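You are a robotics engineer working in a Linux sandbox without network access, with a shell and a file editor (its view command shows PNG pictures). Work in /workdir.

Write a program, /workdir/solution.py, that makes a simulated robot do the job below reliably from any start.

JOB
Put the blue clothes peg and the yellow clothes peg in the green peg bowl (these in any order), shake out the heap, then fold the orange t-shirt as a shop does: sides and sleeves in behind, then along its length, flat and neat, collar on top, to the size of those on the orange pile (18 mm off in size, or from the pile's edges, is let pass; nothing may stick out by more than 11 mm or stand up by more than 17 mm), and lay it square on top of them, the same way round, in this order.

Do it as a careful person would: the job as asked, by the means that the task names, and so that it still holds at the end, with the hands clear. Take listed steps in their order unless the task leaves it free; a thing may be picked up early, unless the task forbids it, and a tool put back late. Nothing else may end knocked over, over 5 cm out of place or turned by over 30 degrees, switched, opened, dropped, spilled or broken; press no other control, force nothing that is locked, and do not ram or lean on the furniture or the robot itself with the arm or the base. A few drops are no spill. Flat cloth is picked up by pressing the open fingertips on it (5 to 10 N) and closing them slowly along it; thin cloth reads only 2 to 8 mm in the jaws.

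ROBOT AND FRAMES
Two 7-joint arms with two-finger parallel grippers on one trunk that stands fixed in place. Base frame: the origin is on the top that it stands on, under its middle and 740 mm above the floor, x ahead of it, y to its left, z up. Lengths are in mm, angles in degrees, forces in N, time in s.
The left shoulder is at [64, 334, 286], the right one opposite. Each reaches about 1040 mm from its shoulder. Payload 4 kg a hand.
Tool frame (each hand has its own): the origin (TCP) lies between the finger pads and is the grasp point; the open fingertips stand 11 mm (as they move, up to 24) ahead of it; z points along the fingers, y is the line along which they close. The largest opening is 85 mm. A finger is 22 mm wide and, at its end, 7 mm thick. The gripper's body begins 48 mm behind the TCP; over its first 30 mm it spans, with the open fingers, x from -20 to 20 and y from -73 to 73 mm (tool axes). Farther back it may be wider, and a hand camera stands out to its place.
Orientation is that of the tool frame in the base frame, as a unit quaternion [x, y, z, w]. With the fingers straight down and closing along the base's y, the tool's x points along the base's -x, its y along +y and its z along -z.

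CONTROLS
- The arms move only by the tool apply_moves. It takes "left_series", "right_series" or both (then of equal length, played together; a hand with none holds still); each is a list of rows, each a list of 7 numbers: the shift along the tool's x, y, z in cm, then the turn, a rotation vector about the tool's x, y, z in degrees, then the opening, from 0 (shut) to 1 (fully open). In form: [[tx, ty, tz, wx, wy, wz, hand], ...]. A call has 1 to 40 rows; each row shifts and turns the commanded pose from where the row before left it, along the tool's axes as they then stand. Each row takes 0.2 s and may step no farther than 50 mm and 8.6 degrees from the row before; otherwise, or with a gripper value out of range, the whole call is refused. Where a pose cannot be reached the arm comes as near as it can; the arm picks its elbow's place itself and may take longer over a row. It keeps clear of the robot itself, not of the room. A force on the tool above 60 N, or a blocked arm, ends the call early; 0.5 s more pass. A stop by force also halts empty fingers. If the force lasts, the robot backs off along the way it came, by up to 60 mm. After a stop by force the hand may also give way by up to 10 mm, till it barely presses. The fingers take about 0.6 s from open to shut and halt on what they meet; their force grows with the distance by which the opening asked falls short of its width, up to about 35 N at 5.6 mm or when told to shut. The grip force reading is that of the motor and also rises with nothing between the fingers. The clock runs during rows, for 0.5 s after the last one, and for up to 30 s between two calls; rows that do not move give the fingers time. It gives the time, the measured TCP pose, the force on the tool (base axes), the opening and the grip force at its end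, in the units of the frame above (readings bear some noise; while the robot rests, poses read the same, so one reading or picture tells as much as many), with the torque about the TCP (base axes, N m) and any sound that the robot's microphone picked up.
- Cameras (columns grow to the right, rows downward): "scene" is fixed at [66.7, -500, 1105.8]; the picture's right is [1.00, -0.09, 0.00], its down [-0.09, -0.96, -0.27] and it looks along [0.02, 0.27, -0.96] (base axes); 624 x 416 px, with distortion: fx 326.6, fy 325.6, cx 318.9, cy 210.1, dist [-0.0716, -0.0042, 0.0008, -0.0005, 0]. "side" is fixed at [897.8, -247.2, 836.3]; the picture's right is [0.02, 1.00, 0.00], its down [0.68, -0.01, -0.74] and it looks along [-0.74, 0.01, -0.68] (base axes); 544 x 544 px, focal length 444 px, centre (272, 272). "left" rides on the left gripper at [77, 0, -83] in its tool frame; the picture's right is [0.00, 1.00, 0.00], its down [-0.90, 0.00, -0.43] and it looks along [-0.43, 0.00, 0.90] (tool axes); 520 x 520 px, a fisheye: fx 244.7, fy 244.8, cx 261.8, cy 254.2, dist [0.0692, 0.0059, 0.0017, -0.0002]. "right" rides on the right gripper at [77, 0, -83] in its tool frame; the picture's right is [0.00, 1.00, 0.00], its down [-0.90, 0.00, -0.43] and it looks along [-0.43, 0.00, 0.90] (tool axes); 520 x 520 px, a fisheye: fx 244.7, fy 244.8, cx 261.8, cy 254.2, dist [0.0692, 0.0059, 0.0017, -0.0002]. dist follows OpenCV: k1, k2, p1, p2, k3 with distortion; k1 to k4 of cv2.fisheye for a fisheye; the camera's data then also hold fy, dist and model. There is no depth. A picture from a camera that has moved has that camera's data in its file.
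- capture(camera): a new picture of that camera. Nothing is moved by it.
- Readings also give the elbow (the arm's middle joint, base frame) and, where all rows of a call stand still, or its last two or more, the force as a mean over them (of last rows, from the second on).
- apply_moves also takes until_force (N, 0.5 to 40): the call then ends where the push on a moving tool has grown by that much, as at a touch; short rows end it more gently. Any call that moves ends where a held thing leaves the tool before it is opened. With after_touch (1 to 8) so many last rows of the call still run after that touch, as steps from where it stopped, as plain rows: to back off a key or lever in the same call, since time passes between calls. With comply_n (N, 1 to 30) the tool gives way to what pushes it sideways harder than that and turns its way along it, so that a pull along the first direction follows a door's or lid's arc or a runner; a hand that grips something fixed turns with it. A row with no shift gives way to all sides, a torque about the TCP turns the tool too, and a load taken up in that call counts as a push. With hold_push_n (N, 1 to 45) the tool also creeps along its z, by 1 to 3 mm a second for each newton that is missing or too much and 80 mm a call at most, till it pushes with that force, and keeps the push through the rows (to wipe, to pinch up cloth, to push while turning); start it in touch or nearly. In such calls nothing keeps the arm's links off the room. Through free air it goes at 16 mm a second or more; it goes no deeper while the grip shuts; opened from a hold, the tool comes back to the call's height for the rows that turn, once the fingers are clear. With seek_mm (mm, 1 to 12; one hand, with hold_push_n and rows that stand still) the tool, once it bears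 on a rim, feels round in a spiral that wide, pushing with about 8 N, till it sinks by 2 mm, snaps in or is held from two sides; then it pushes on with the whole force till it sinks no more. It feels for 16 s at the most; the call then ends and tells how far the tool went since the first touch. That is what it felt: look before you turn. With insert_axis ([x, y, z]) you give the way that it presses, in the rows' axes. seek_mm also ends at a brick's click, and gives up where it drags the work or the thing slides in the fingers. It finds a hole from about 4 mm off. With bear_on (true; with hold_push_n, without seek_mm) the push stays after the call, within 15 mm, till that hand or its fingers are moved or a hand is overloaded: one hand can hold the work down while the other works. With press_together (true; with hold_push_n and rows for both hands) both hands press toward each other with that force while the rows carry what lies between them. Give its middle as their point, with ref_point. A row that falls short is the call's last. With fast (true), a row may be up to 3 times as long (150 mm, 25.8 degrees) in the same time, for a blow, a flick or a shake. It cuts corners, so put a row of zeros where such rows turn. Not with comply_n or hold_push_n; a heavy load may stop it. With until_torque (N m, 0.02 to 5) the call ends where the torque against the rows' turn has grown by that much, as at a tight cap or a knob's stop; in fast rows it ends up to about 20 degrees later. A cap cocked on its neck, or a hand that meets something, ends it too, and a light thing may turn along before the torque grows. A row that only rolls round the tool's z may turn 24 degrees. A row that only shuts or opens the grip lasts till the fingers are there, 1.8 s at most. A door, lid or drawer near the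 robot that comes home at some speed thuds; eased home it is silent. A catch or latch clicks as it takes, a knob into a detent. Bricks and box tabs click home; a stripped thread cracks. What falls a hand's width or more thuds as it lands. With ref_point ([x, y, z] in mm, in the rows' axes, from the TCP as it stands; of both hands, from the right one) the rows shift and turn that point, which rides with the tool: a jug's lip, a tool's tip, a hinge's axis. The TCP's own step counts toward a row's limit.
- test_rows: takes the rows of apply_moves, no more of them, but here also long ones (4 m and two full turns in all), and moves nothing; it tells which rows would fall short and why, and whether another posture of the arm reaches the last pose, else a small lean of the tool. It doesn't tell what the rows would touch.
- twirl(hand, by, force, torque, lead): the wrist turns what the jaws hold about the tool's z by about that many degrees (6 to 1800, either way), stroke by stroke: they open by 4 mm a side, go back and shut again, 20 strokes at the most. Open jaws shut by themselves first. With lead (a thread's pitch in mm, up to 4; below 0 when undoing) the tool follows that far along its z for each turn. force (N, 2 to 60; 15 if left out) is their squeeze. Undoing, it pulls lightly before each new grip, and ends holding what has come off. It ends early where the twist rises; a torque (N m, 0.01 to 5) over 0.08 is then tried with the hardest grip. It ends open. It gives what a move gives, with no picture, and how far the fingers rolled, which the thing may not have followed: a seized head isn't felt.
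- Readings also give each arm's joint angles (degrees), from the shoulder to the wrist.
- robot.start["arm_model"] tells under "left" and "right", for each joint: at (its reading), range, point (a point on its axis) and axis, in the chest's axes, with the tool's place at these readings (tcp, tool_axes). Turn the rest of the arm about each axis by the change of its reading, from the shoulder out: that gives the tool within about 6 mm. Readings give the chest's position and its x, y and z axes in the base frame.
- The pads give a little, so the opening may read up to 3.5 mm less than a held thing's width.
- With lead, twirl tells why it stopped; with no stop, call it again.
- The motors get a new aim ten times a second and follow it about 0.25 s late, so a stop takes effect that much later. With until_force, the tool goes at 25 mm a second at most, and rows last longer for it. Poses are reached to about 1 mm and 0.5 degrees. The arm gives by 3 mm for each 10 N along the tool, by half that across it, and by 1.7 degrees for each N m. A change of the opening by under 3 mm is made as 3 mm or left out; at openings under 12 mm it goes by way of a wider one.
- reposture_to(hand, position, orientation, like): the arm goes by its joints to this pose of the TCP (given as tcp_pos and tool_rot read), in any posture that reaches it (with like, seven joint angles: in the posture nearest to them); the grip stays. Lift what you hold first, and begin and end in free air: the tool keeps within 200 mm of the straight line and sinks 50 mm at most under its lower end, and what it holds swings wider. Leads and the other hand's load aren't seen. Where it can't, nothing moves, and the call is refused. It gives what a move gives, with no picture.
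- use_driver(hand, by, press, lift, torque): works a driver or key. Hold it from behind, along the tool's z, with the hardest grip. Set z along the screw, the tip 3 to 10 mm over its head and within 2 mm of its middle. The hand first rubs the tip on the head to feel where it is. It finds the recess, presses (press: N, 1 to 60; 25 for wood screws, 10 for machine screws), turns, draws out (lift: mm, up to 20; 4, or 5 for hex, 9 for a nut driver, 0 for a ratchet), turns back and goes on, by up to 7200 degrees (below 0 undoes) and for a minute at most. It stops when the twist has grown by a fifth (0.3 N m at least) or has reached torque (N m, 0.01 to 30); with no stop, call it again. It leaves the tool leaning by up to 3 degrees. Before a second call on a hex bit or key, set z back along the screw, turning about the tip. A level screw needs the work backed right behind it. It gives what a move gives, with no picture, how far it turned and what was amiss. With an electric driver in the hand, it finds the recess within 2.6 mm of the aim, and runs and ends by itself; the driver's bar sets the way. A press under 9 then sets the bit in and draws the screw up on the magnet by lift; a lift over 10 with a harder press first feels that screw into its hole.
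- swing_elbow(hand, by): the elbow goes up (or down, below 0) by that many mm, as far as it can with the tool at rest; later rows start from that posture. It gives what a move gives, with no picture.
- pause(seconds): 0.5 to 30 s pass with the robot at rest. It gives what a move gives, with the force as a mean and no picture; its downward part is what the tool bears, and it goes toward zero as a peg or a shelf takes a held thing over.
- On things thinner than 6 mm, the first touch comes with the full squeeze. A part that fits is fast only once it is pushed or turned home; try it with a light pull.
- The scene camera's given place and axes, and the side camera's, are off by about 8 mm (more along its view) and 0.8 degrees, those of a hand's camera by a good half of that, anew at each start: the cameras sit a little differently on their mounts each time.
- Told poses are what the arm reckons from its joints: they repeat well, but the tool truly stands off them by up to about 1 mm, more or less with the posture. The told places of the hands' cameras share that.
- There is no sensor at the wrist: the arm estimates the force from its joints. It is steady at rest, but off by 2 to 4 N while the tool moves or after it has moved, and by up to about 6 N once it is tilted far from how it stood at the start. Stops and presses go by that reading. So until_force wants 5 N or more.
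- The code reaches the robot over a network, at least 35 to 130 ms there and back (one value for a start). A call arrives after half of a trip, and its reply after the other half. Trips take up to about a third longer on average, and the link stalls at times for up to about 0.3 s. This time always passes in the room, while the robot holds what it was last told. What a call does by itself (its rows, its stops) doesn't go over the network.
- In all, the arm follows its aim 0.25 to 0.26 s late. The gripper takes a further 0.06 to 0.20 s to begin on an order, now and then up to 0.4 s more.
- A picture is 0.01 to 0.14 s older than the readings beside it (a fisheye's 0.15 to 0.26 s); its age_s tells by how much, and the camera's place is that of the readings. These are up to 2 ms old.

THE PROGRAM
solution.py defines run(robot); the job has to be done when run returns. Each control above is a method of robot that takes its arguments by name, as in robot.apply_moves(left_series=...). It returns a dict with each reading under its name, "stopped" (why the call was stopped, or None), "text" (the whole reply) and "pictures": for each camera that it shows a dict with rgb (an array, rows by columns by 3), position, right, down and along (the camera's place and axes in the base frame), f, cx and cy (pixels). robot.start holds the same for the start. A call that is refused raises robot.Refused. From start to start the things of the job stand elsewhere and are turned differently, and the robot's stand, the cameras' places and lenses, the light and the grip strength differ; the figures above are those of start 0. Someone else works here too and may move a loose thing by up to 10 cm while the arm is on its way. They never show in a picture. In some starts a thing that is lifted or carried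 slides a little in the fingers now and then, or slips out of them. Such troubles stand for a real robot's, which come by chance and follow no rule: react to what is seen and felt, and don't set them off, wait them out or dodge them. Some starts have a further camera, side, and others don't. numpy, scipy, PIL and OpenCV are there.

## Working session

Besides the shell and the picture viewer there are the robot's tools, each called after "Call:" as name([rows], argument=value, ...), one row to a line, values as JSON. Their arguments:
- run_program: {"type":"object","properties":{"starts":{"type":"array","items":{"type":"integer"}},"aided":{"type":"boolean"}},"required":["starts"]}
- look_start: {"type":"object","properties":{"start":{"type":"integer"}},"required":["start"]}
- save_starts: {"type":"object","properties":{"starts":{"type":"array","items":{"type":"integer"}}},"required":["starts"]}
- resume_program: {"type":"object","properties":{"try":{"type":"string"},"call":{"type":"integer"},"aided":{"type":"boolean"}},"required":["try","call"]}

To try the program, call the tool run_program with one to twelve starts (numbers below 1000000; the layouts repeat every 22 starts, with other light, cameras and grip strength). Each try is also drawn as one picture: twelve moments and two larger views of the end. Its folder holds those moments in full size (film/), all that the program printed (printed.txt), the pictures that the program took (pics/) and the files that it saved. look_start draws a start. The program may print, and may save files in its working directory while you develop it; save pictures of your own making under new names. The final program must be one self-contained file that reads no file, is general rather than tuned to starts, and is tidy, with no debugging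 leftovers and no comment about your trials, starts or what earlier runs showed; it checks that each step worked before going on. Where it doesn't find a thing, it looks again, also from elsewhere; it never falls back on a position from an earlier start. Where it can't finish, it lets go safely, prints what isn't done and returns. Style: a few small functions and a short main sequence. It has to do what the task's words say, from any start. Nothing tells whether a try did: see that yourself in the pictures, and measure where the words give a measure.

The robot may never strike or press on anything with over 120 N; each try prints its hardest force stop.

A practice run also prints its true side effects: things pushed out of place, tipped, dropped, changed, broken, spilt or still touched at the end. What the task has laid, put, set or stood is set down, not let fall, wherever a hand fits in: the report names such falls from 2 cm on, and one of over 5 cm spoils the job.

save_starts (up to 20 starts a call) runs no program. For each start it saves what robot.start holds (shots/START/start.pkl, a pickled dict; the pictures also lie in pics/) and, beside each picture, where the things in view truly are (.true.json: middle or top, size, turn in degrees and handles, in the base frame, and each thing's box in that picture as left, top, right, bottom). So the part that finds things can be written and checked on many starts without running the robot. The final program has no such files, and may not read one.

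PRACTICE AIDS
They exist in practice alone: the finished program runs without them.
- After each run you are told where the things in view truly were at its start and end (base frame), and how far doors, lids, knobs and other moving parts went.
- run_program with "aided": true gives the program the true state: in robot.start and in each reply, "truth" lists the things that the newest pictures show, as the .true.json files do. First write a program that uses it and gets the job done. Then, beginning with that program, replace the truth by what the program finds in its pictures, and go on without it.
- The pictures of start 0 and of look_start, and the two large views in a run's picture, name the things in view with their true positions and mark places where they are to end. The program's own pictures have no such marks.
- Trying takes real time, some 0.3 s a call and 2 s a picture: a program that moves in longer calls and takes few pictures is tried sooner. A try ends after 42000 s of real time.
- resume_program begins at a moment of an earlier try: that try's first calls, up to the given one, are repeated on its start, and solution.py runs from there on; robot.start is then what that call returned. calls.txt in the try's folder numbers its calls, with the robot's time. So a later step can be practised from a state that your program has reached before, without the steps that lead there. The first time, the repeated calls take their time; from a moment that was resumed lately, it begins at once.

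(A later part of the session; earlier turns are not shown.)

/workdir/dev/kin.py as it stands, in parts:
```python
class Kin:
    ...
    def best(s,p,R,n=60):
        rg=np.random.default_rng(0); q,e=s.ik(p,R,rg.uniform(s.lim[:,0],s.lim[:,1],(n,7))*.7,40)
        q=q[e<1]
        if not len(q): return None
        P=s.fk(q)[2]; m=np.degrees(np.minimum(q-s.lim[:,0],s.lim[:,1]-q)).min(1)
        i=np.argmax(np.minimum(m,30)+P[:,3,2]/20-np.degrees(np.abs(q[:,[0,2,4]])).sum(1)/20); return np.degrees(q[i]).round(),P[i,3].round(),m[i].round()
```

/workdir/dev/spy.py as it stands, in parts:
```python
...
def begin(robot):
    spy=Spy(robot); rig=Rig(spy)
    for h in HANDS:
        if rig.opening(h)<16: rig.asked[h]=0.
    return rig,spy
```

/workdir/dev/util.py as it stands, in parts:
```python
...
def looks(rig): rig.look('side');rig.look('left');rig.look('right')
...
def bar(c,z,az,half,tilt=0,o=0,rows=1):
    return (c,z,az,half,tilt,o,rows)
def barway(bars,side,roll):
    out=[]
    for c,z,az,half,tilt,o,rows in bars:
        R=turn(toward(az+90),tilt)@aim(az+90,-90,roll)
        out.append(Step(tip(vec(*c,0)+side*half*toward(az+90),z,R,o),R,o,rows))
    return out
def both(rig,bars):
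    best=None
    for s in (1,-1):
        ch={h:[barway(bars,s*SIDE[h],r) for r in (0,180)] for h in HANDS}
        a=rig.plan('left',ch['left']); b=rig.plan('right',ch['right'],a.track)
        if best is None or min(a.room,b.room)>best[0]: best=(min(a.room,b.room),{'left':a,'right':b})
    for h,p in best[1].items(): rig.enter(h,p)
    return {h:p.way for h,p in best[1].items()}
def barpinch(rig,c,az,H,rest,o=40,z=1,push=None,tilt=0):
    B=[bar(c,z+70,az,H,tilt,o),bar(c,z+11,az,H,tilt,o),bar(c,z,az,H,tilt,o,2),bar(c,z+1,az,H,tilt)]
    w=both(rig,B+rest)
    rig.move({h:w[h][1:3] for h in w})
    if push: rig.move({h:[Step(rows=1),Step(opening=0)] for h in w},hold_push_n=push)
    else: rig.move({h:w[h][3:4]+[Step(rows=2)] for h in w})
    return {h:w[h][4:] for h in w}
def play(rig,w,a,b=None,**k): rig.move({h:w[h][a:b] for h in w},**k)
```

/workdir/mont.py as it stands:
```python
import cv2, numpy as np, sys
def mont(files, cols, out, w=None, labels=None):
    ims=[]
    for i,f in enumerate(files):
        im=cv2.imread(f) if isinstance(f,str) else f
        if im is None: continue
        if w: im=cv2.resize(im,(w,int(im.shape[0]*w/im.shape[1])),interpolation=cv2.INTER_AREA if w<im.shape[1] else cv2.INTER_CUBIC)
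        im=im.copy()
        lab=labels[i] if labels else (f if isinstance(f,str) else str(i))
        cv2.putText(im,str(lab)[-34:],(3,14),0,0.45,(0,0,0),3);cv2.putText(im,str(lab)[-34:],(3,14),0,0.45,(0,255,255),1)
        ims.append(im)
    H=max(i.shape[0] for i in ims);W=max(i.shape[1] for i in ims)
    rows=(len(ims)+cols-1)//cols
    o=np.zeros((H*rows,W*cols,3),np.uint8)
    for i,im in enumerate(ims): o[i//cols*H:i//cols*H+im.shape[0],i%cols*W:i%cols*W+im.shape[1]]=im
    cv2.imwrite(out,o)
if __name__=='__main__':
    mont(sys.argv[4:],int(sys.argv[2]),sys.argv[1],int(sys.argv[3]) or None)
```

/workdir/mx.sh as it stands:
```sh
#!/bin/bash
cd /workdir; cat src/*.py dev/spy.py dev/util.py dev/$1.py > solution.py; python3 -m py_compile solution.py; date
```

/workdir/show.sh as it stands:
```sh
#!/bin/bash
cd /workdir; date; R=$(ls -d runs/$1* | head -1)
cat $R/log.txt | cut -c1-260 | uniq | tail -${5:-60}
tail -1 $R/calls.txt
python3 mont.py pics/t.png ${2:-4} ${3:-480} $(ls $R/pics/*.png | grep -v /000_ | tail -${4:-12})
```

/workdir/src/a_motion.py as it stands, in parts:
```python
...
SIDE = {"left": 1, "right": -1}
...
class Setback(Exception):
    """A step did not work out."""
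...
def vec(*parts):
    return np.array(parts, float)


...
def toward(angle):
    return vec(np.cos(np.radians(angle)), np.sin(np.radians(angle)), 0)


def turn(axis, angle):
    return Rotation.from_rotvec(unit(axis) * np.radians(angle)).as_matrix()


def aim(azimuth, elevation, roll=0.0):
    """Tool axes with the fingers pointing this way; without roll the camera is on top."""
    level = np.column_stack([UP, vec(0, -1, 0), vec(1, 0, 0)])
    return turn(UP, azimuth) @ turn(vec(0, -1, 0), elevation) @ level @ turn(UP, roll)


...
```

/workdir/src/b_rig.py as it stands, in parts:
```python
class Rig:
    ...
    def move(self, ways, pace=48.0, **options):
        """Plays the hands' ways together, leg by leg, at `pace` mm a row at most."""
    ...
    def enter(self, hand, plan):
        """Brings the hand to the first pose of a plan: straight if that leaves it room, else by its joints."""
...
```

View /workdir/pics/t.png

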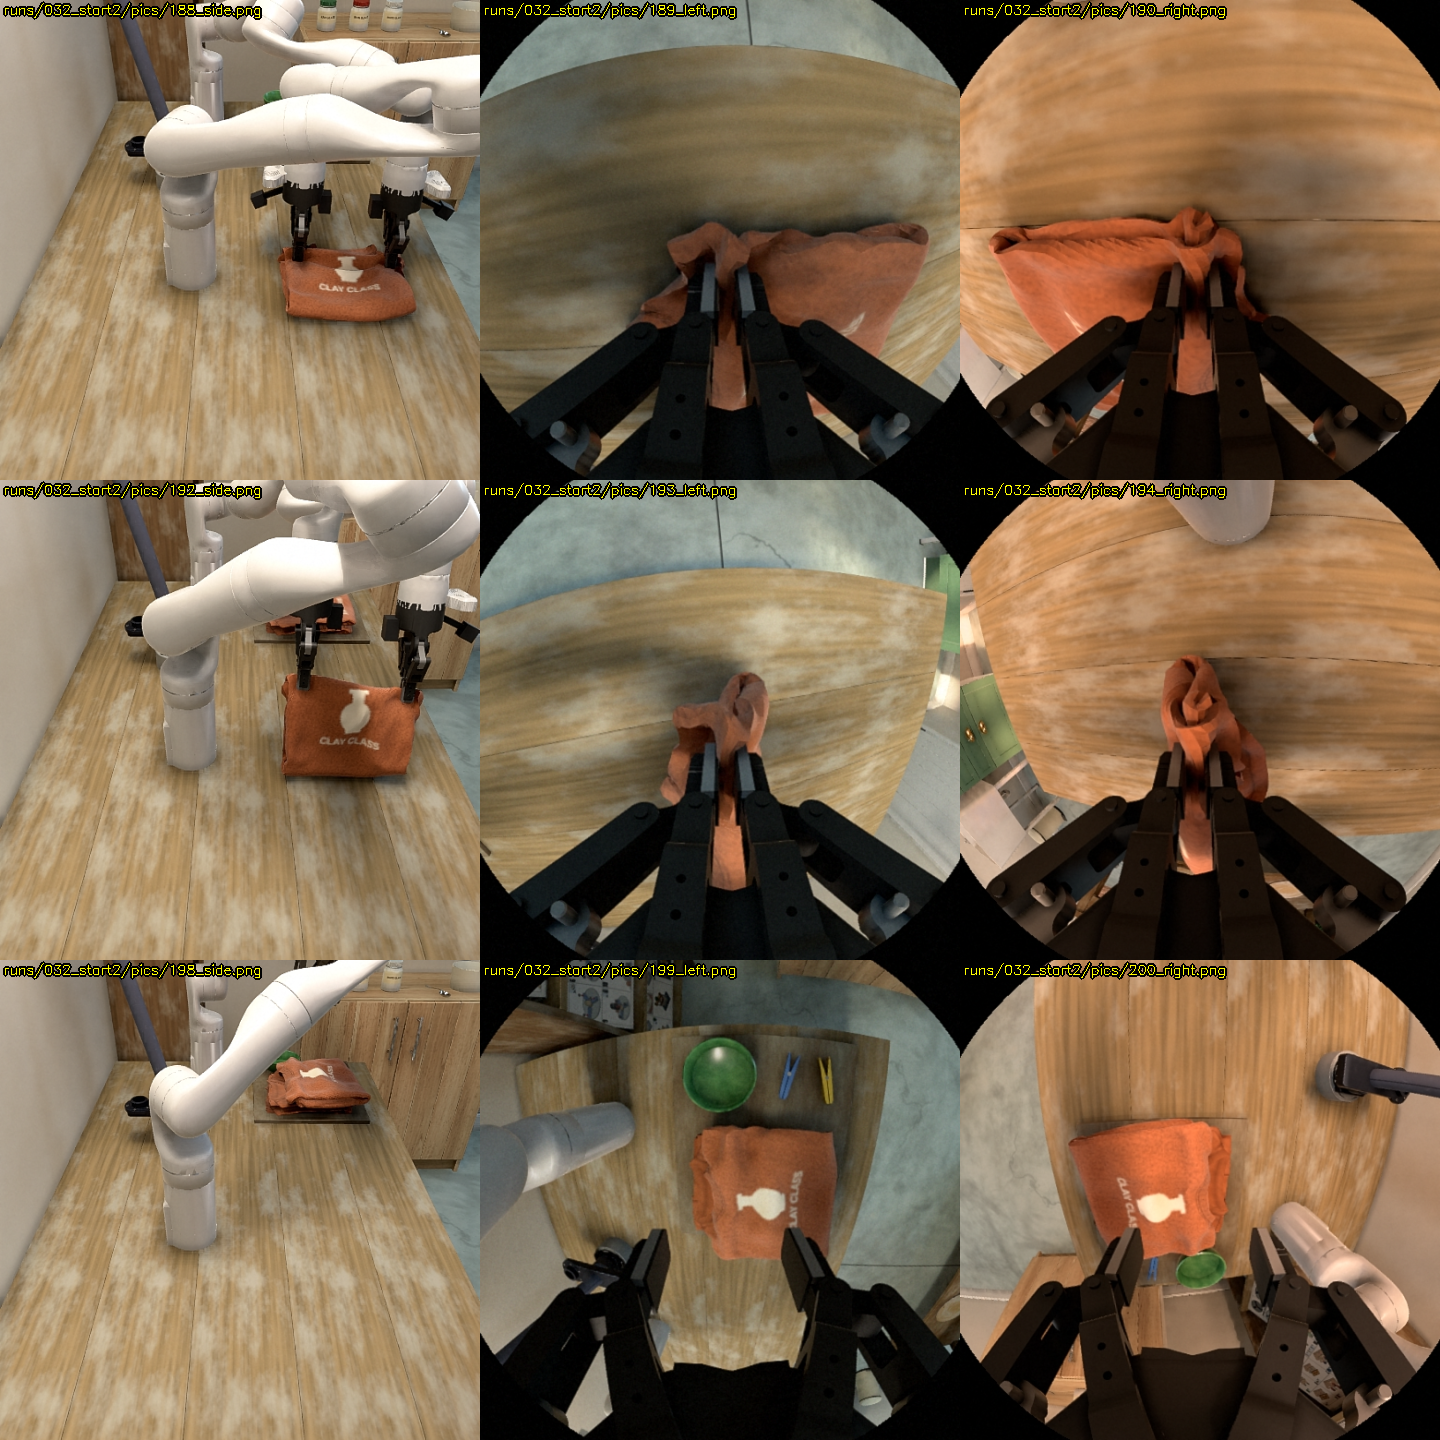

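```bash
cd /workdir && for r in 024 025 026 027; do echo == $r; cut -c1-200 runs/${r}_start2/log.txt | grep -v -e captu -e plan | sed 's/q\[[^]]*\]//g' | uniq | tail -16; done; python3 mont.py pics/t.png 6 330 $(for r in 022 025 026 027; do ls runs/${r}_start2/pics/*.png | tail -9 | sed -n '1,3p;7,9p'; done)
```

```text
== 024
      T [[308,-32,5],[484,-46,3],[391,-68,68],[407,-33,55]] neck [403,-12,5] open 0.11 top 234.0 C[[506,-7],[289,4],[276,-64],[481,-96]]
      T [[308,-32,5],[484,-46,3],[391,-68,68],[407,-33,55]] neck [403,-13,4] open 0.12 top 234.0 C[[506,-7],[289,3],[276,-64],[481,-96]]
11 [238|96] apply   L[491,-95,199] o5.6 F[-1,1,0]  R[309,-85,199] o5.9 F[0,0,1] 
      T [[307,-36,5],[488,-48,7],[392,-104,28],[402,-70,16]] neck [403,-9,2] open 0.16 top 196.0 C[[510,-114],[506,-14],[281,-17],[273,-103]]
      T [[307,-36,5],[489,-48,7],[392,-103,28],[402,-70,16]] neck [403,-9,2] open 0.16 top 196.0 C[[510,-114],[499,-7],[281,-17],[273,-103]]
13 [240|110] apply   L[491,-155,135] o5.6 F[1,0,0]  R[308,-145,134] o5.9 F[2,-1,2] 
      T [[306,-38,5],[492,-54,7],[391,-112,5],[399,-75,4]] neck [402,-8,2] open 0.23 top 132.0 C[[508,-18],[281,-25],[280,-159],[512,-168]]
15 [241|128] apply   L[491,-63,244] o5.6 F[0,0,0]  R[309,-55,244] o5.9 F[1,-1,2] 
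      T [[309,-47,8],[498,-60,3],[396,-69,73],[401,-39,60]] neck [401,-25,11] open 0.12 top 241.0 C[[510,-20],[280,-15],[274,-80],[506,-89]]
      T [[310,-50,7],[498,-61,3],[395,-72,74],[402,-42,60]] neck [401,-27,10] open 0.11 top 241.0 C[[510,-22],[280,-16],[274,-80],[507,-89]]
17 [242|141] apply   L[491,-65,325] o5.6 F[0,0,0]  R[309,-56,325] o5.9 F[1,-1,0] 
      T [[310,-54,86],[497,-67,83],[397,-75,153],[402,-45,140]] neck [401,-37,90] open 0.1 top 322.0 C[[511,-27],[282,-18],[275,-81],[505,-94]]
      T [[309,-55,86],[498,-68,83],[397,-75,153],[402,-45,140]] neck [401,-37,90] open 0.11 top 322.0 C[[511,-28],[281,-18],[275,-81],[505,-95]]
      T [[308,-55,86],[498,-69,83],[396,-75,154],[402,-45,140]] neck [400,-38,89] open 0.11 top 322.0 C[[510,-29],[281,-18],[274,-82],[506,-96]]
      T [[309,-57,86],[498,-70,83],[396,-75,154],[402,-45,140]] neck [401,-38,89] open 0.11 top 322.0 C[[511,-30],[281,-19],[274,-83],[493,-108]]
      T [[309,-58,86],[498,-71,83],[397,-76,154],[402,-46,140]] neck [401,-39,89] open 0.1 top 322.0 C[[511,-30],[282,-19],[274,-84],[492,-108]]
== 025
17 [216|139] apply   L[437,-132,93] o44.3 F[1,1,1] 
18 [220|142] repos   R[278,-123,92] o85.2 F[1,-2,2] 
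19 [221|147] apply   L[438,-131,26] o45.0 F[-1,1,4]  R[279,-123,26] o44.0 F[1,-3,8] 
      T [[331,-348,2],[369,-350,1],[343,3,1],[390,38,6]] neck [375,95,2] open 0.51 top 31.0 C[[473,82],[258,95],[260,-355],[432,-362]]
20 [223|166] apply   L[439,-131,28] o2.8 F[0,0,4]  R[279,-122,29] o6.8 F[-1,1,11] 
      T [[324,-333,2],[376,-341,2],[344,-5,1],[395,26,6]] neck [381,85,2] open 0.49 top 29.0 C[[479,65],[261,86],[254,-338],[432,-349]]
21 [228|215] apply   L[214,299,331] o2.8 F[1,2,0]  R[215,138,329] o4.0 F[0,-2,1] 
      T [[198,146,83],[212,332,84],[204,248,129],[193,206,114]] neck [170,237,91] open 0.12 top 325.0 C[[236,112],[243,326],[136,334],[156,106]]
      T [[197,146,83],[213,333,84],[204,249,129],[193,206,114]] neck [170,237,91] open 0.12 top 325.0 C[[235,112],[243,327],[137,335],[155,107]]
      T [[198,146,83],[215,335,85],[205,249,129],[194,207,114]] neck [172,237,91] open 0.12 top 325.0 C[[236,112],[238,336],[140,336],[154,107]]
      T [[200,146,82],[218,335,85],[206,249,129],[196,207,114]] neck [174,237,91] open 0.12 top 325.0 C[[237,113],[240,336],[142,336],[154,107]]
25 [232|265] apply   L[446,305,89] o2.8 F[-2,1,0]  R[451,142,90] o4.0 F[-2,-2,4] 
      T [[238,144,59],[274,327,29],[276,253,59],[257,205,66]] neck [228,229,53] open 0.3 top 89.0 C[[442,119],[438,327],[255,359],[245,87]]
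26 [234|276] apply   L[476,303,142] o38.4 F[0,2,1]  R[480,141,140] o40.9 F[1,-2,2] 
      T [[237,144,59],[273,326,29],[276,253,59],[256,205,66]] neck [226,228,52] open 0.31 top 88.0 C[[446,117],[449,319],[254,359],[244,88]]
27 [238|279] apply   L[400,379,281] o85.2 F[0,1,0]  R[340,0,221] o82.8 F[1,-1,2] 
== 026
      T [[331,-348,2],[369,-350,1],[343,3,1],[390,38,6]] neck [375,95,2] open 0.51 top 31.0 C[[473,82],[258,96],[260,-355],[432,-362]]
1 [215|2] apply   L[443,-137,90] o60.8 F[1,0,0] 
2 [220|6] repos   R[272,-129,89] o85.2 F[1,0,0] 
3 [222|10] apply   L[444,-137,22] o60.8 F[1,0,5]  R[273,-128,23] o60.5 F[1,0,6] 
      T [[331,-348,2],[369,-350,1],[343,3,1],[390,38,6]] neck [375,95,2] open 0.51 top 31.0 C[[474,81],[258,95],[260,-355],[432,-362]]
4 [228|76] apply   L[446,-138,27] o6.8 F[0,1,9]  R[273,-127,28] o6.8 F[0,0,9] 
      T [[321,-326,2],[382,-331,2],[345,-15,1],[396,15,6]] neck [381,74,2] open 0.48 top 33.0 C[[480,54],[260,73],[258,-330],[438,-337]]
8 [230|105] apply   L[442,-136,268] o3.7 F[1,1,0]  R[272,-129,271] o6.5 F[-1,-1,0] 
      T [[301,-136,41],[423,-135,37],[366,-148,78],[353,-129,68]] neck [359,-113,31] open 0.1 top 272.0 C[[466,-92],[244,-84],[262,-174],[448,-179]]
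9 [234|138] apply   L[220,304,324] o3.7 F[0,1,1]  R[224,134,322] o6.5 F[0,-2,2] 
      T [[205,158,90],[192,291,93],[207,233,131],[192,212,119]] neck [171,227,90] open 0.11 top 325.0 C[[249,126],[236,309],[137,325],[164,102]]
13 [237|174] apply   L[454,308,89] o3.7 F[-2,1,2]  R[456,136,90] o6.5 F[-1,-2,2] 
      T [[270,161,74],[264,295,73],[292,236,60],[279,216,60]] neck [238,226,55] open 0.29 top 93.0 C[[454,125],[449,319],[250,334],[259,103]]
14 [239|190] apply   L[481,309,141] o40.0 F[-2,1,0]  R[484,136,141] o41.2 F[-1,-1,1] 
      T [[271,165,74],[270,302,69],[297,239,60],[283,219,60]] neck [242,232,55] open 0.3 top 90.0 C[[468,121],[472,314],[259,339],[264,100]]
15 [243|192] apply   L[399,379,281] o83.1 F[0,1,0]  R[341,0,220] o85.2 F[0,0,1] 
== 027
9 [208|116] apply   L[331,-32,378] o85.2 F[2,0,-2]  R[401,-301,380] o85.2 F[-1,-1,1] 
13 [211|120] apply   L[438,-132,92] o50.5 F[1,0,0] 
14 [218|123] repos   R[278,-124,91] o85.2 F[-1,0,2] 
15 [219|127] apply   L[438,-132,24] o50.5 F[-1,2,3]  R[279,-123,25] o50.8 F[1,-1,8] 
      T [[321,-356,2],[379,-364,2],[300,13,1],[399,26,5]] neck [377,95,2] open 0.49 top 28.0 C[[457,90],[275,95],[251,-350],[435,-361]]
16 [225|179] apply   L[439,-134,27] o4.7 F[0,1,9]  R[279,-124,28] o4.3 F[0,-2,9] 
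      T [[314,-337,2],[384,-348,2],[301,-4,1],[400,6,5]] neck [378,74,2] open 0.46 top 33.0 C[[458,68],[274,75],[255,-337],[439,-345]]
17 [227|201] apply   L[438,-131,268] o4.7 F[1,0,0]  R[279,-124,272] o4.3 F[0,-1,0] 
      T [[287,-135,29],[412,-131,22],[333,-122,76],[349,-110,62]] neck [353,-107,36] open 0.1 top 271.0 C[[458,-87],[248,-75],[259,-177],[447,-167]]
18 [231|240] apply   L[221,298,315] o4.3 F[0,0,0]  R[223,139,312] o4.0 F[0,-3,2] 
      T [[214,142,68],[204,296,68],[210,215,111],[200,205,100]] neck [188,220,81] open 0.11 top 312.0 C[[244,116],[244,322],[152,321],[156,112]]
22 [235|284] apply   L[446,301,91] o4.3 F[1,1,2]  R[448,142,90] o4.0 F[0,-1,3] 
      T [[243,141,60],[238,301,67],[269,220,62],[257,194,66]] neck [232,221,55] open 0.28 top 92.0 C[[441,127],[442,315],[251,343],[263,90]]
23 [237|294] apply   L[477,302,142] o40.9 F[0,0,0]  R[479,142,140] o40.9 F[-1,-1,1] 
      T [[243,141,59],[237,301,66],[268,220,62],[256,194,65]] neck [230,221,54] open 0.29 top 90.0 C[[453,135],[454,314],[247,341],[262,90]]
24 [242|298] apply   L[400,379,279] o85.2 F[1,0,2]  R[341,0,219] o83.1 F[0,-1,1] 
```

View /workdir/pics/t.png

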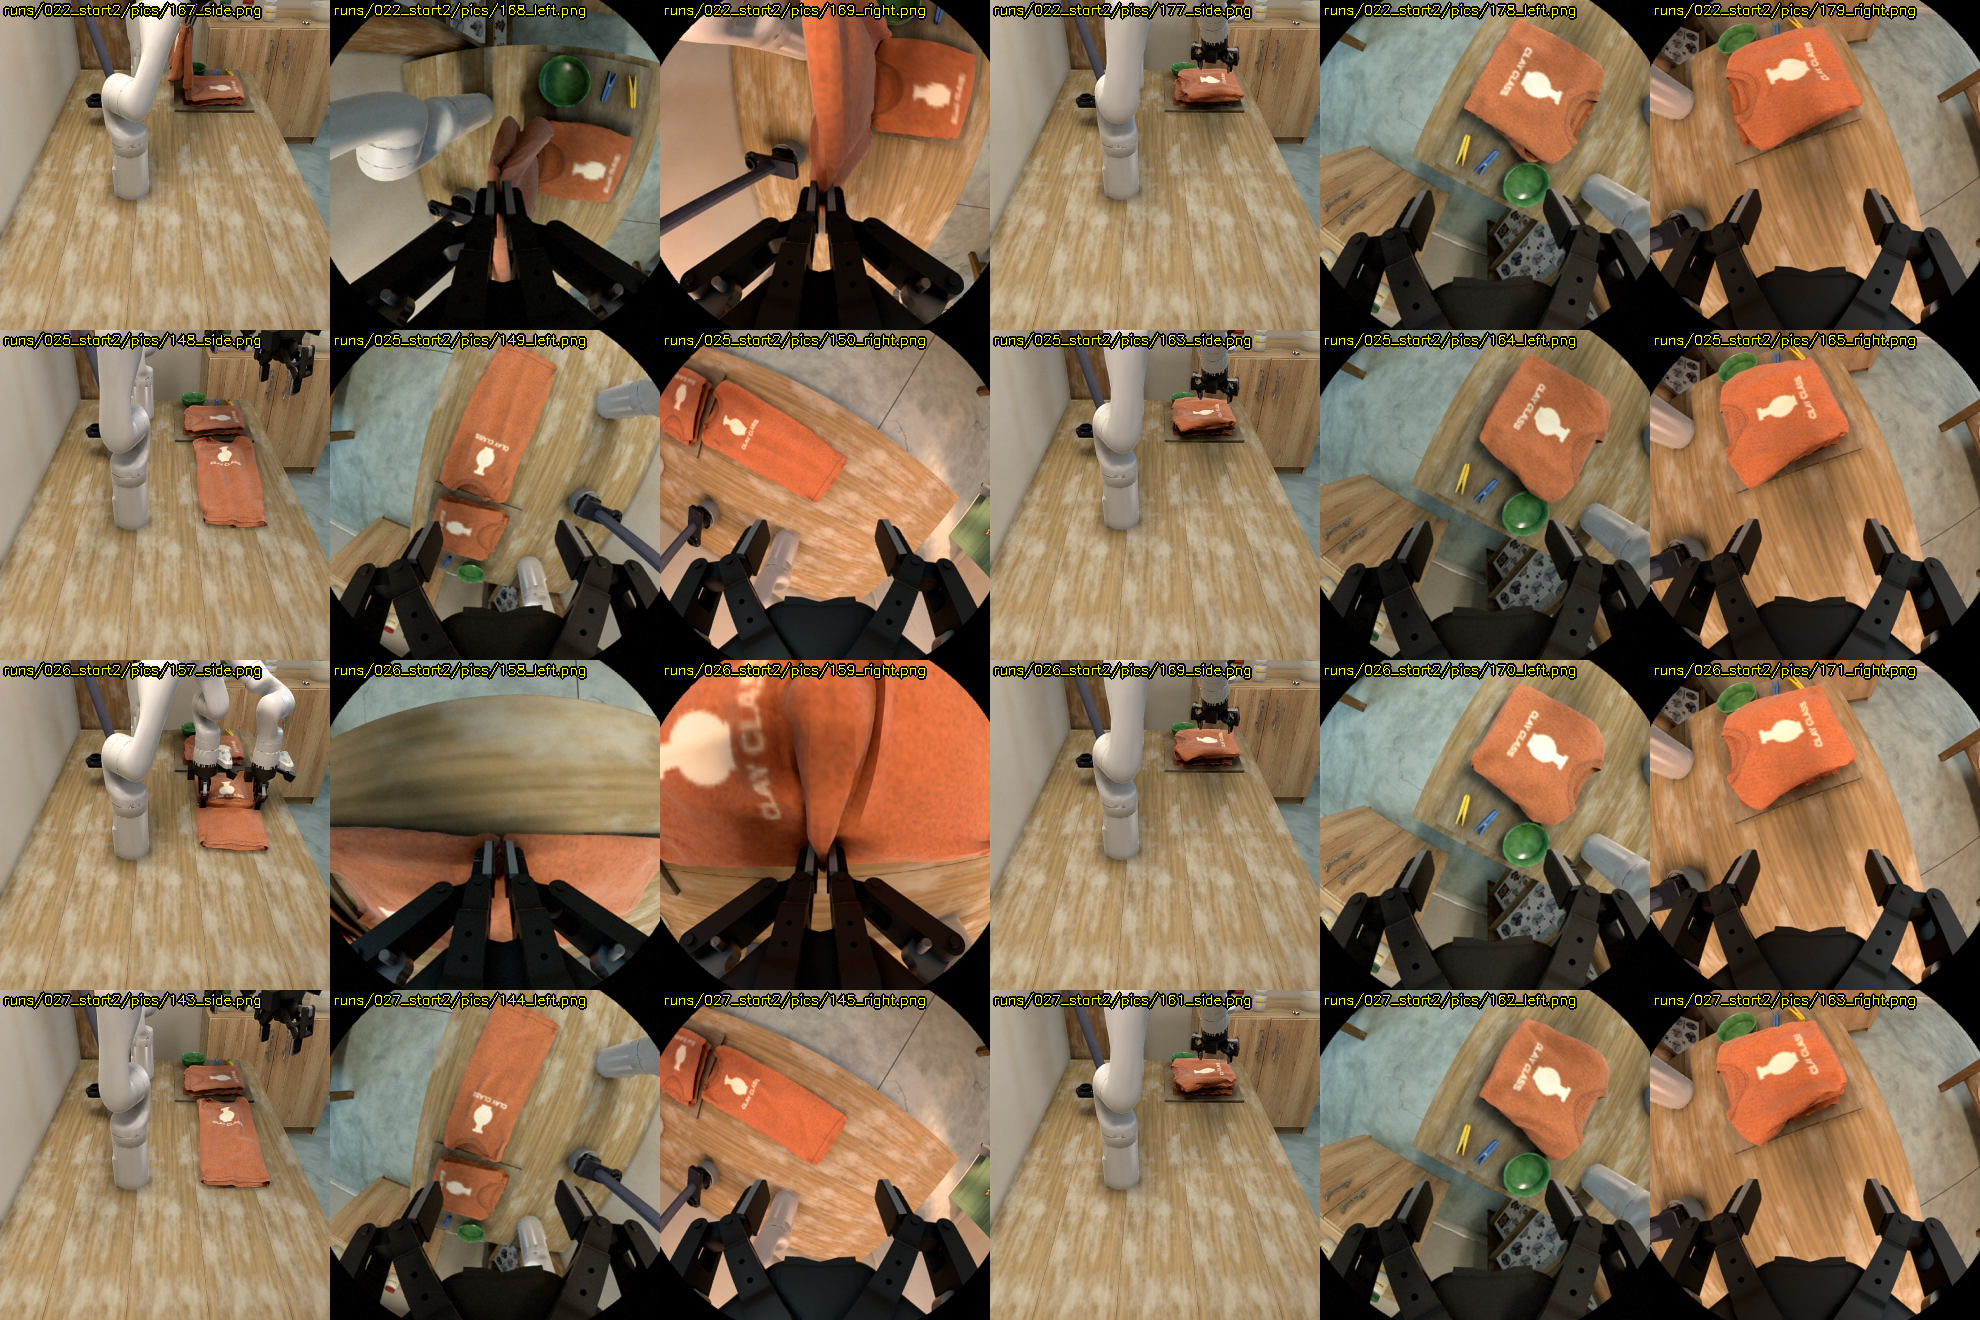

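```bash
cd /workdir && python3 - <<'EOF'
s=open('dev/util.py').read()
s=s.replace("R=turn(toward(az+90),tilt)@aim(az+90,-90,roll)","R=turn(toward(az+90),tilt)@turn(toward(az),-side*SPLAY)@aim(az+90,-90,roll)")
s=s.replace("for r in (0,180)] for h","for r in ((0,180) if not SPLAY else (0 if s*SIDE[h]>0 else 180,))] for h")
s=s.replace("    for h,p in best[1].items(): rig.enter(h,p)","    if best[0]<-.5: raise Setback('no room')\n    for h,p in best[1].items(): rig.enter(h,p)")
s="SPLAY=0\n"+s
open('dev/util.py','w').write(s)
EOF
cat > dev/e12.py <<'EOF'
SPLAY=4
def run(robot):
    rig,spy=begin(robot)
    az=-93;H=64;d=toward(az)[:2]
    c=vec(358,-128)
    w=barpinch(rig,c,az,H,[bar(c,250,az,H),bar((330,50),310,-45,H,5),bar((225,219),290,1,H,20),bar((425,222),85,1,H,20),bar((443,222),68,1,H,20),bar((449,222),70,1,H,20,36,2),bar((470,222),120,1,H,15,40,3),bar((370,222),300,1,H,5,60,3)],o=50,z=1)
    play(rig,w,0,1,pace=40);looks(rig);play(rig,w,1,3,pace=40);looks(rig);play(rig,w,3,5,pace=30);play(rig,w,5);looks(rig)
EOF
./mx.sh e12
```

```text
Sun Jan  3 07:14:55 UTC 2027
```

Call:
resume_program(try="021_start2", call=112, aided=true)

```text
start 2: the program ran to its end; ended at 247 s after 17 calls; force stops 0; side effects: pile board was pushed out of place; picture: runs/033_start2/film.png
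truly, at the start (base frame, mm): blue clothes peg middle [363.0, 19.0, 20.0], turned 83.0 degrees; green peg bowl middle [260.0, 8.0, 32.0], turned -84.0 degrees; yellow clothes peg middle [423.0, 24.0, 20.0], turned 107.0 degrees; orange t-shirt middle [141.0, -650.0, 35.0], its own corners (two of the hem, then the upper outer ends) [[221.0, -653.0, 2.0], [145.0, -674.0, 2.0], [122.0, -551.0, 1.0], [203.0, -721.0, 3.0]], the middle of its top edge [47.0, -601.0, 2.0], 18% lying open; folded orange t-shirt middle [344.0, -175.0, 43.0], turned 96.0 degrees; folded orange t-shirt middle [340.0, -182.0, 22.0], turned 93.0 degrees; shirt board middle [333.0, -109.0, 6.0], turned 95.0 degrees
truly, at the end (base frame, mm): blue clothes peg middle [381.0, 414.0, 20.0], turned 78.0 degrees; green peg bowl middle [278.0, 410.0, 32.0], turned -89.0 degrees; yellow clothes peg middle [441.0, 413.0, 20.0], turned 102.0 degrees; orange t-shirt middle [349.0, 217.0, 67.0], its own corners (two of the hem, then the upper outer ends) [[255.0, 129.0, 70.0], [247.0, 308.0, 62.0], [309.0, 237.0, 58.0], [299.0, 223.0, 58.0]], the middle of its top edge [234.0, 223.0, 56.0], 30% lying open; folded orange t-shirt middle [346.0, 221.0, 43.0], turned 91.0 degrees; folded orange t-shirt middle [340.0, 215.0, 22.0], turned 88.0 degrees; shirt board middle [341.0, 289.0, 6.0], turned 90.0 degrees
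```

```bash
cd /workdir && ./show.sh 033 3 440 9 | grep -v -e captu  | uniq
```

```text
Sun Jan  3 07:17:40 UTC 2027
      T [[294,-353,2],[398,-354,2],[332,-4,1],[397,28,6]] neck [378,94,2] open 0.54 top 28.0 C[[465,86],[266,95],[243,-351],[442,-364]]
   plan left room 1.00 way [0] of 1 cpu 0.09
   plan right room 0.33 way [0] of 1 cpu 0.10
   plan left room 1.00 way [0] of 1 cpu 0.08
   plan right room -15.78 way [0] of 1 cpu 0.10
1 [222|3] apply   L[424,-130,93] o49.9 F[1,0,1] q[50,51,-1,68,-2,64,-47]
2 [232|8] repos   R[293,-125,92] o85.2 F[0,-2,0] q[7,30,-50,130,-133,-36,-96]
3 [233|15] apply   L[424,-132,26] o49.9 F[0,2,5] q[49,56,-2,70,-2,56,-46] R[292,-124,26] o50.5 F[-1,-2,13] q[20,38,-33,134,-113,-24,-114]
      T [[294,-353,2],[398,-354,2],[332,-4,1],[397,27,6]] neck [378,94,2] open 0.54 top 28.0 C[[465,86],[265,94],[243,-351],[442,-364]]
4 [235|32] apply   L[425,-132,29] o5.3 F[1,2,9] q[49,56,-1,70,-2,57,-46] R[293,-123,29] o7.1 F[2,1,19] q[20,37,-33,134,-114,-25,-113]
      T [[283,-331,2],[399,-336,2],[332,-19,1],[398,10,6]] neck [379,78,2] open 0.5 top 30.0 C[[468,67],[264,76],[238,-333],[439,-346]]
5 [237|52] apply   L[423,-130,269] o4.3 F[1,-1,0] q[49,43,-1,50,-2,90,-47] R[294,-126,268] o6.5 F[0,-1,0] q[-27,14,-84,112,-160,-66,-67]
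      T [[266,-127,32],[453,-135,28],[371,-146,89],[364,-124,84]] neck [369,-92,37] open 0.12 top 268.0 C[[482,-88],[256,-68],[237,-157],[443,-190]]
9 [240|88] apply   L[231,284,312] o4.3 F[-1,1,0] q[28,-4,22,113,-5,90,-97] R[235,154,313] o6.5 F[0,-2,1] q[30,54,-83,61,-145,-96,-5]
      T [[227,132,75],[230,308,69],[240,235,131],[228,219,127]] neck [202,226,82] open 0.1 top 312.0 C[[283,304],[185,339],[184,107],[257,101]]
13 [243|121] apply   L[450,288,91] o4.3 F[-2,2,1] q[17,42,24,95,-20,68,-76] R[452,156,92] o6.5 F[0,-2,3] q[27,78,-74,40,-130,-94,24]
      T [[256,129,70],[248,308,63],[309,238,58],[299,223,59]] neck [235,223,55] open 0.28 top 91.0 C[[449,118],[451,324],[248,339],[251,101]]
14 [247|134] apply   L[370,287,319] o60.1 F[0,1,0] q[28,4,27,101,-6,80,-91] R[373,157,318] o60.5 F[0,-1,1] q[32,54,-76,48,-132,-102,10]
      T [[255,129,70],[247,308,62],[309,237,58],[299,223,58]] neck [234,223,56] open 0.3 top 88.0 C[[458,116],[451,327],[247,339],[251,101]]
```

View /workdir/pics/t.png

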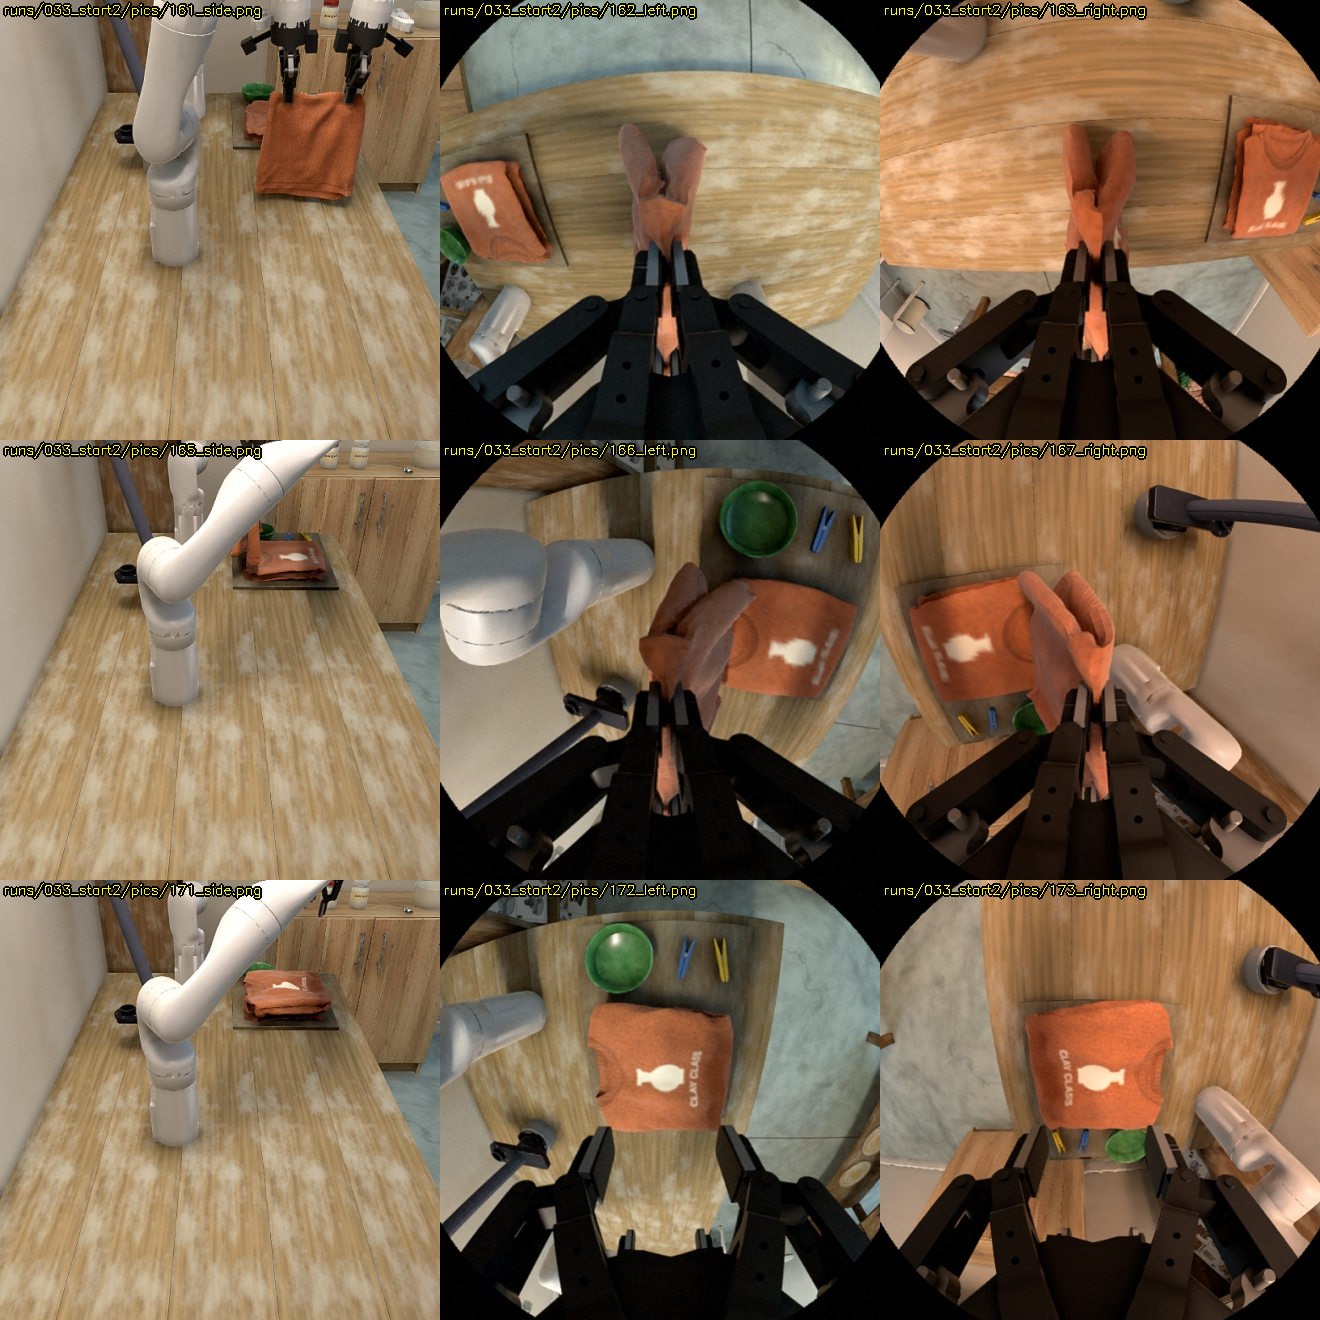

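```bash
cd /workdir && cat > dev/e12.py <<'EOF'
def pose(rig,bars,splay,pace=40):
    global SPLAY
    SPLAY=splay
    rig.move({'left':barway(bars,1,0),'right':barway(bars,-1,180)},pace=pace)
def run(robot):
    rig,spy=begin(robot)
    az=-93;H=64
    pose(rig,[bar((358,-128),60,az,H)],10)
    pose(rig,[bar((390,-100),150,-80,H+2)],25)
    c=(430,0)
    pose(rig,[bar((400,-80),260,-70,H+2),bar(c,280,0,H+2)],25);looks(rig)
    pose(rig,[bar(c,280,0,H+2)],45);looks(rig)
    pose(rig,[bar(c,280,0,H-15)],25);looks(rig)
    pose(rig,[bar(c,280,0,H+5)],4);looks(rig)
    pose(rig,[bar((480,0),280,0,H,-60)],4);looks(rig)
EOF
./mx.sh e12
```

```text
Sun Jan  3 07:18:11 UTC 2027
```

Call:
resume_program(try="033_start2", call=116, aided=true)

```text
start 2: the program ran to its end; ended at 252 s after 22 calls; force stops 0; side effects: pile board was pushed out of place; class tee is still touched; picture: runs/034_start2/film.png
truly, at the start (base frame, mm): blue clothes peg middle [363.0, 19.0, 20.0], turned 83.0 degrees; green peg bowl middle [260.0, 8.0, 32.0], turned -84.0 degrees; yellow clothes peg middle [423.0, 24.0, 20.0], turned 107.0 degrees; orange t-shirt middle [141.0, -650.0, 35.0], its own corners (two of the hem, then the upper outer ends) [[221.0, -653.0, 2.0], [145.0, -674.0, 2.0], [122.0, -551.0, 1.0], [203.0, -721.0, 3.0]], the middle of its top edge [47.0, -601.0, 2.0], 18% lying open; folded orange t-shirt middle [344.0, -175.0, 43.0], turned 96.0 degrees; folded orange t-shirt middle [340.0, -182.0, 22.0], turned 93.0 degrees; shirt board middle [333.0, -109.0, 6.0], turned 95.0 degrees
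truly, at the end (base frame, mm): blue clothes peg middle [381.0, 414.0, 20.0], turned 78.0 degrees; green peg bowl middle [278.0, 410.0, 32.0], turned -89.0 degrees; yellow clothes peg middle [441.0, 413.0, 20.0], turned 102.0 degrees; orange t-shirt middle [487.0, -4.0, 182.0], its own corners (two of the hem, then the upper outer ends) [[499.0, -100.0, 74.0], [511.0, 108.0, 69.0], [501.0, 22.0, 117.0], [491.0, -6.0, 120.0]], the middle of its top edge [467.0, 3.0, 67.0], 11% lying open; folded orange t-shirt middle [346.0, 221.0, 43.0], turned 91.0 degrees; folded orange t-shirt middle [340.0, 215.0, 22.0], turned 88.0 degrees; shirt board middle [341.0, 289.0, 6.0], turned 90.0 degrees
```

```bash
cd /workdir && ./show.sh 034 6 330 15 | grep -A1 -e apply | sed 's/q\[[^]]*\]//g'
```

```text
1 [237|20] apply   L[424,-130,77] o4.3 F[0,0,0]  R[290,-126,78] o6.5 F[0,0,-1] 
      T [[287,-321,2],[401,-327,2],[329,-29,1],[395,0,6]] neck [374,68,2] open 0.47 top 80.0 C[[465,56],[259,62],[243,-324],[444,-337]]
2 [238|32] apply   L[465,-87,172] o4.3 F[-2,0,2]  R[315,-113,173] o6.5 F[1,-1,0] 
      T [[338,-214,2],[449,-215,2],[391,-122,4],[411,-61,13]] neck [378,11,2] open 0.28 top 177.0 C[[493,-224],[462,25],[267,-7],[293,-220]]
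3 [243|81] apply   L[431,76,302] o4.3 F[0,-1,-1]  R[430,-76,302] o6.5 F[0,0,1] 
      T [[455,-50,69],[447,73,62],[437,19,127],[431,0,124]] neck [398,4,78] open 0.1 top 306.0 C[[485,74],[385,100],[377,-86],[468,-93]]
--
7 [244|97] apply   L[430,83,297] o4.3 F[-1,-2,-2]  R[429,-83,297] o6.5 F[1,2,2] 
      T [[448,-32,72],[445,51,64],[428,17,131],[425,2,131]] neck [391,-3,83] open 0.1 top 307.0 C[[448,98],[400,93],[368,-66],[444,-101]]
--
11 [245|113] apply   L[431,60,303] o4.3 F[0,1,-1]  R[430,-60,302] o6.5 F[1,-2,2] 
      T [[448,-50,68],[450,64,63],[433,17,125],[427,3,120]] neck [396,8,74] open 0.09 top 306.0 C[[486,58],[395,102],[374,-79],[462,-91]]
--
15 [247|128] apply   L[430,71,304] o4.3 F[1,0,-1]  R[430,-70,305] o6.5 F[1,-1,0] 
      T [[441,-101,69],[444,116,64],[444,26,119],[430,-10,120]] neck [406,7,74] open 0.12 top 304.0 C[[485,104],[391,123],[379,-111],[476,-116]]
--
19 [252|184] apply   L[459,66,292] o4.0 F[1,-1,-2]  R[457,-68,293] o5.9 F[1,-1,-2] 
      T [[497,-100,74],[513,108,69],[502,23,117],[490,-6,120]] neck [467,3,67] open 0.11 top 295.0 C[[542,94],[458,118],[448,-114],[528,-118]]
```

View /workdir/pics/t.png

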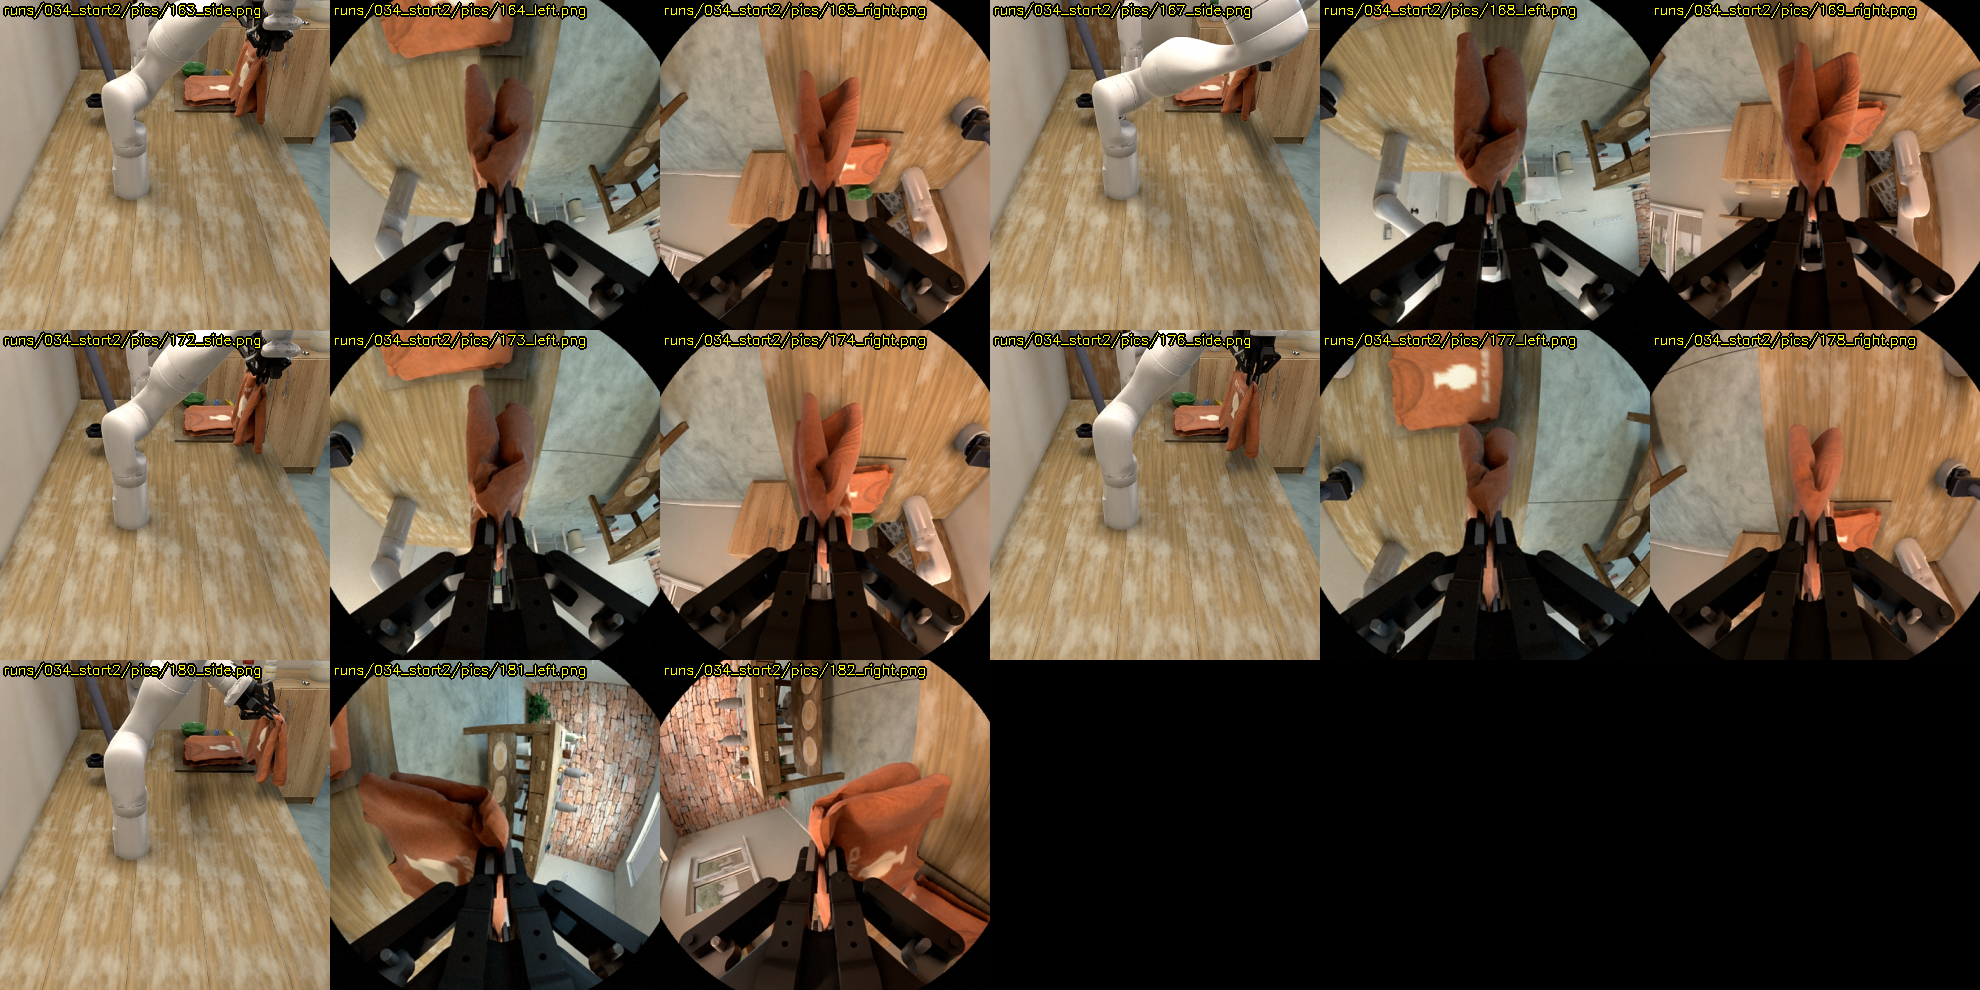

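```bash
cd /workdir && python3 - <<'EOF'
s=open('dev/e12.py').read()
open('dev/util.py','a').write(s[:s.index('def run')])
EOF
cat > dev/e12.py <<'EOF'
def run(robot):
    rig,spy=begin(robot)
    az=-93;H=65;S=20
    pose(rig,[bar((358,-128),90,az,H)],S)
    pose(rig,[bar((370,-110),250,-85,H),bar((340,50),310,-40,H,5),bar((235,219),290,1,H,20)],S);looks(rig)
    pose(rig,[bar((228,219),265,1,H,20),bar((385,221),125,1,H,20)],S,30)
    pose(rig,[bar((428,222),85,1,H,20),bar((446,222),68,1,H,20)],4,30)
    pose(rig,[bar((452,222),70,1,H,20,36,2),bar((470,222),120,1,H,15,40,3),bar((370,222),300,1,H,5,60,3)],4);looks(rig)
EOF
./mx.sh e12
```

```text
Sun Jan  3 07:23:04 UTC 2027
```

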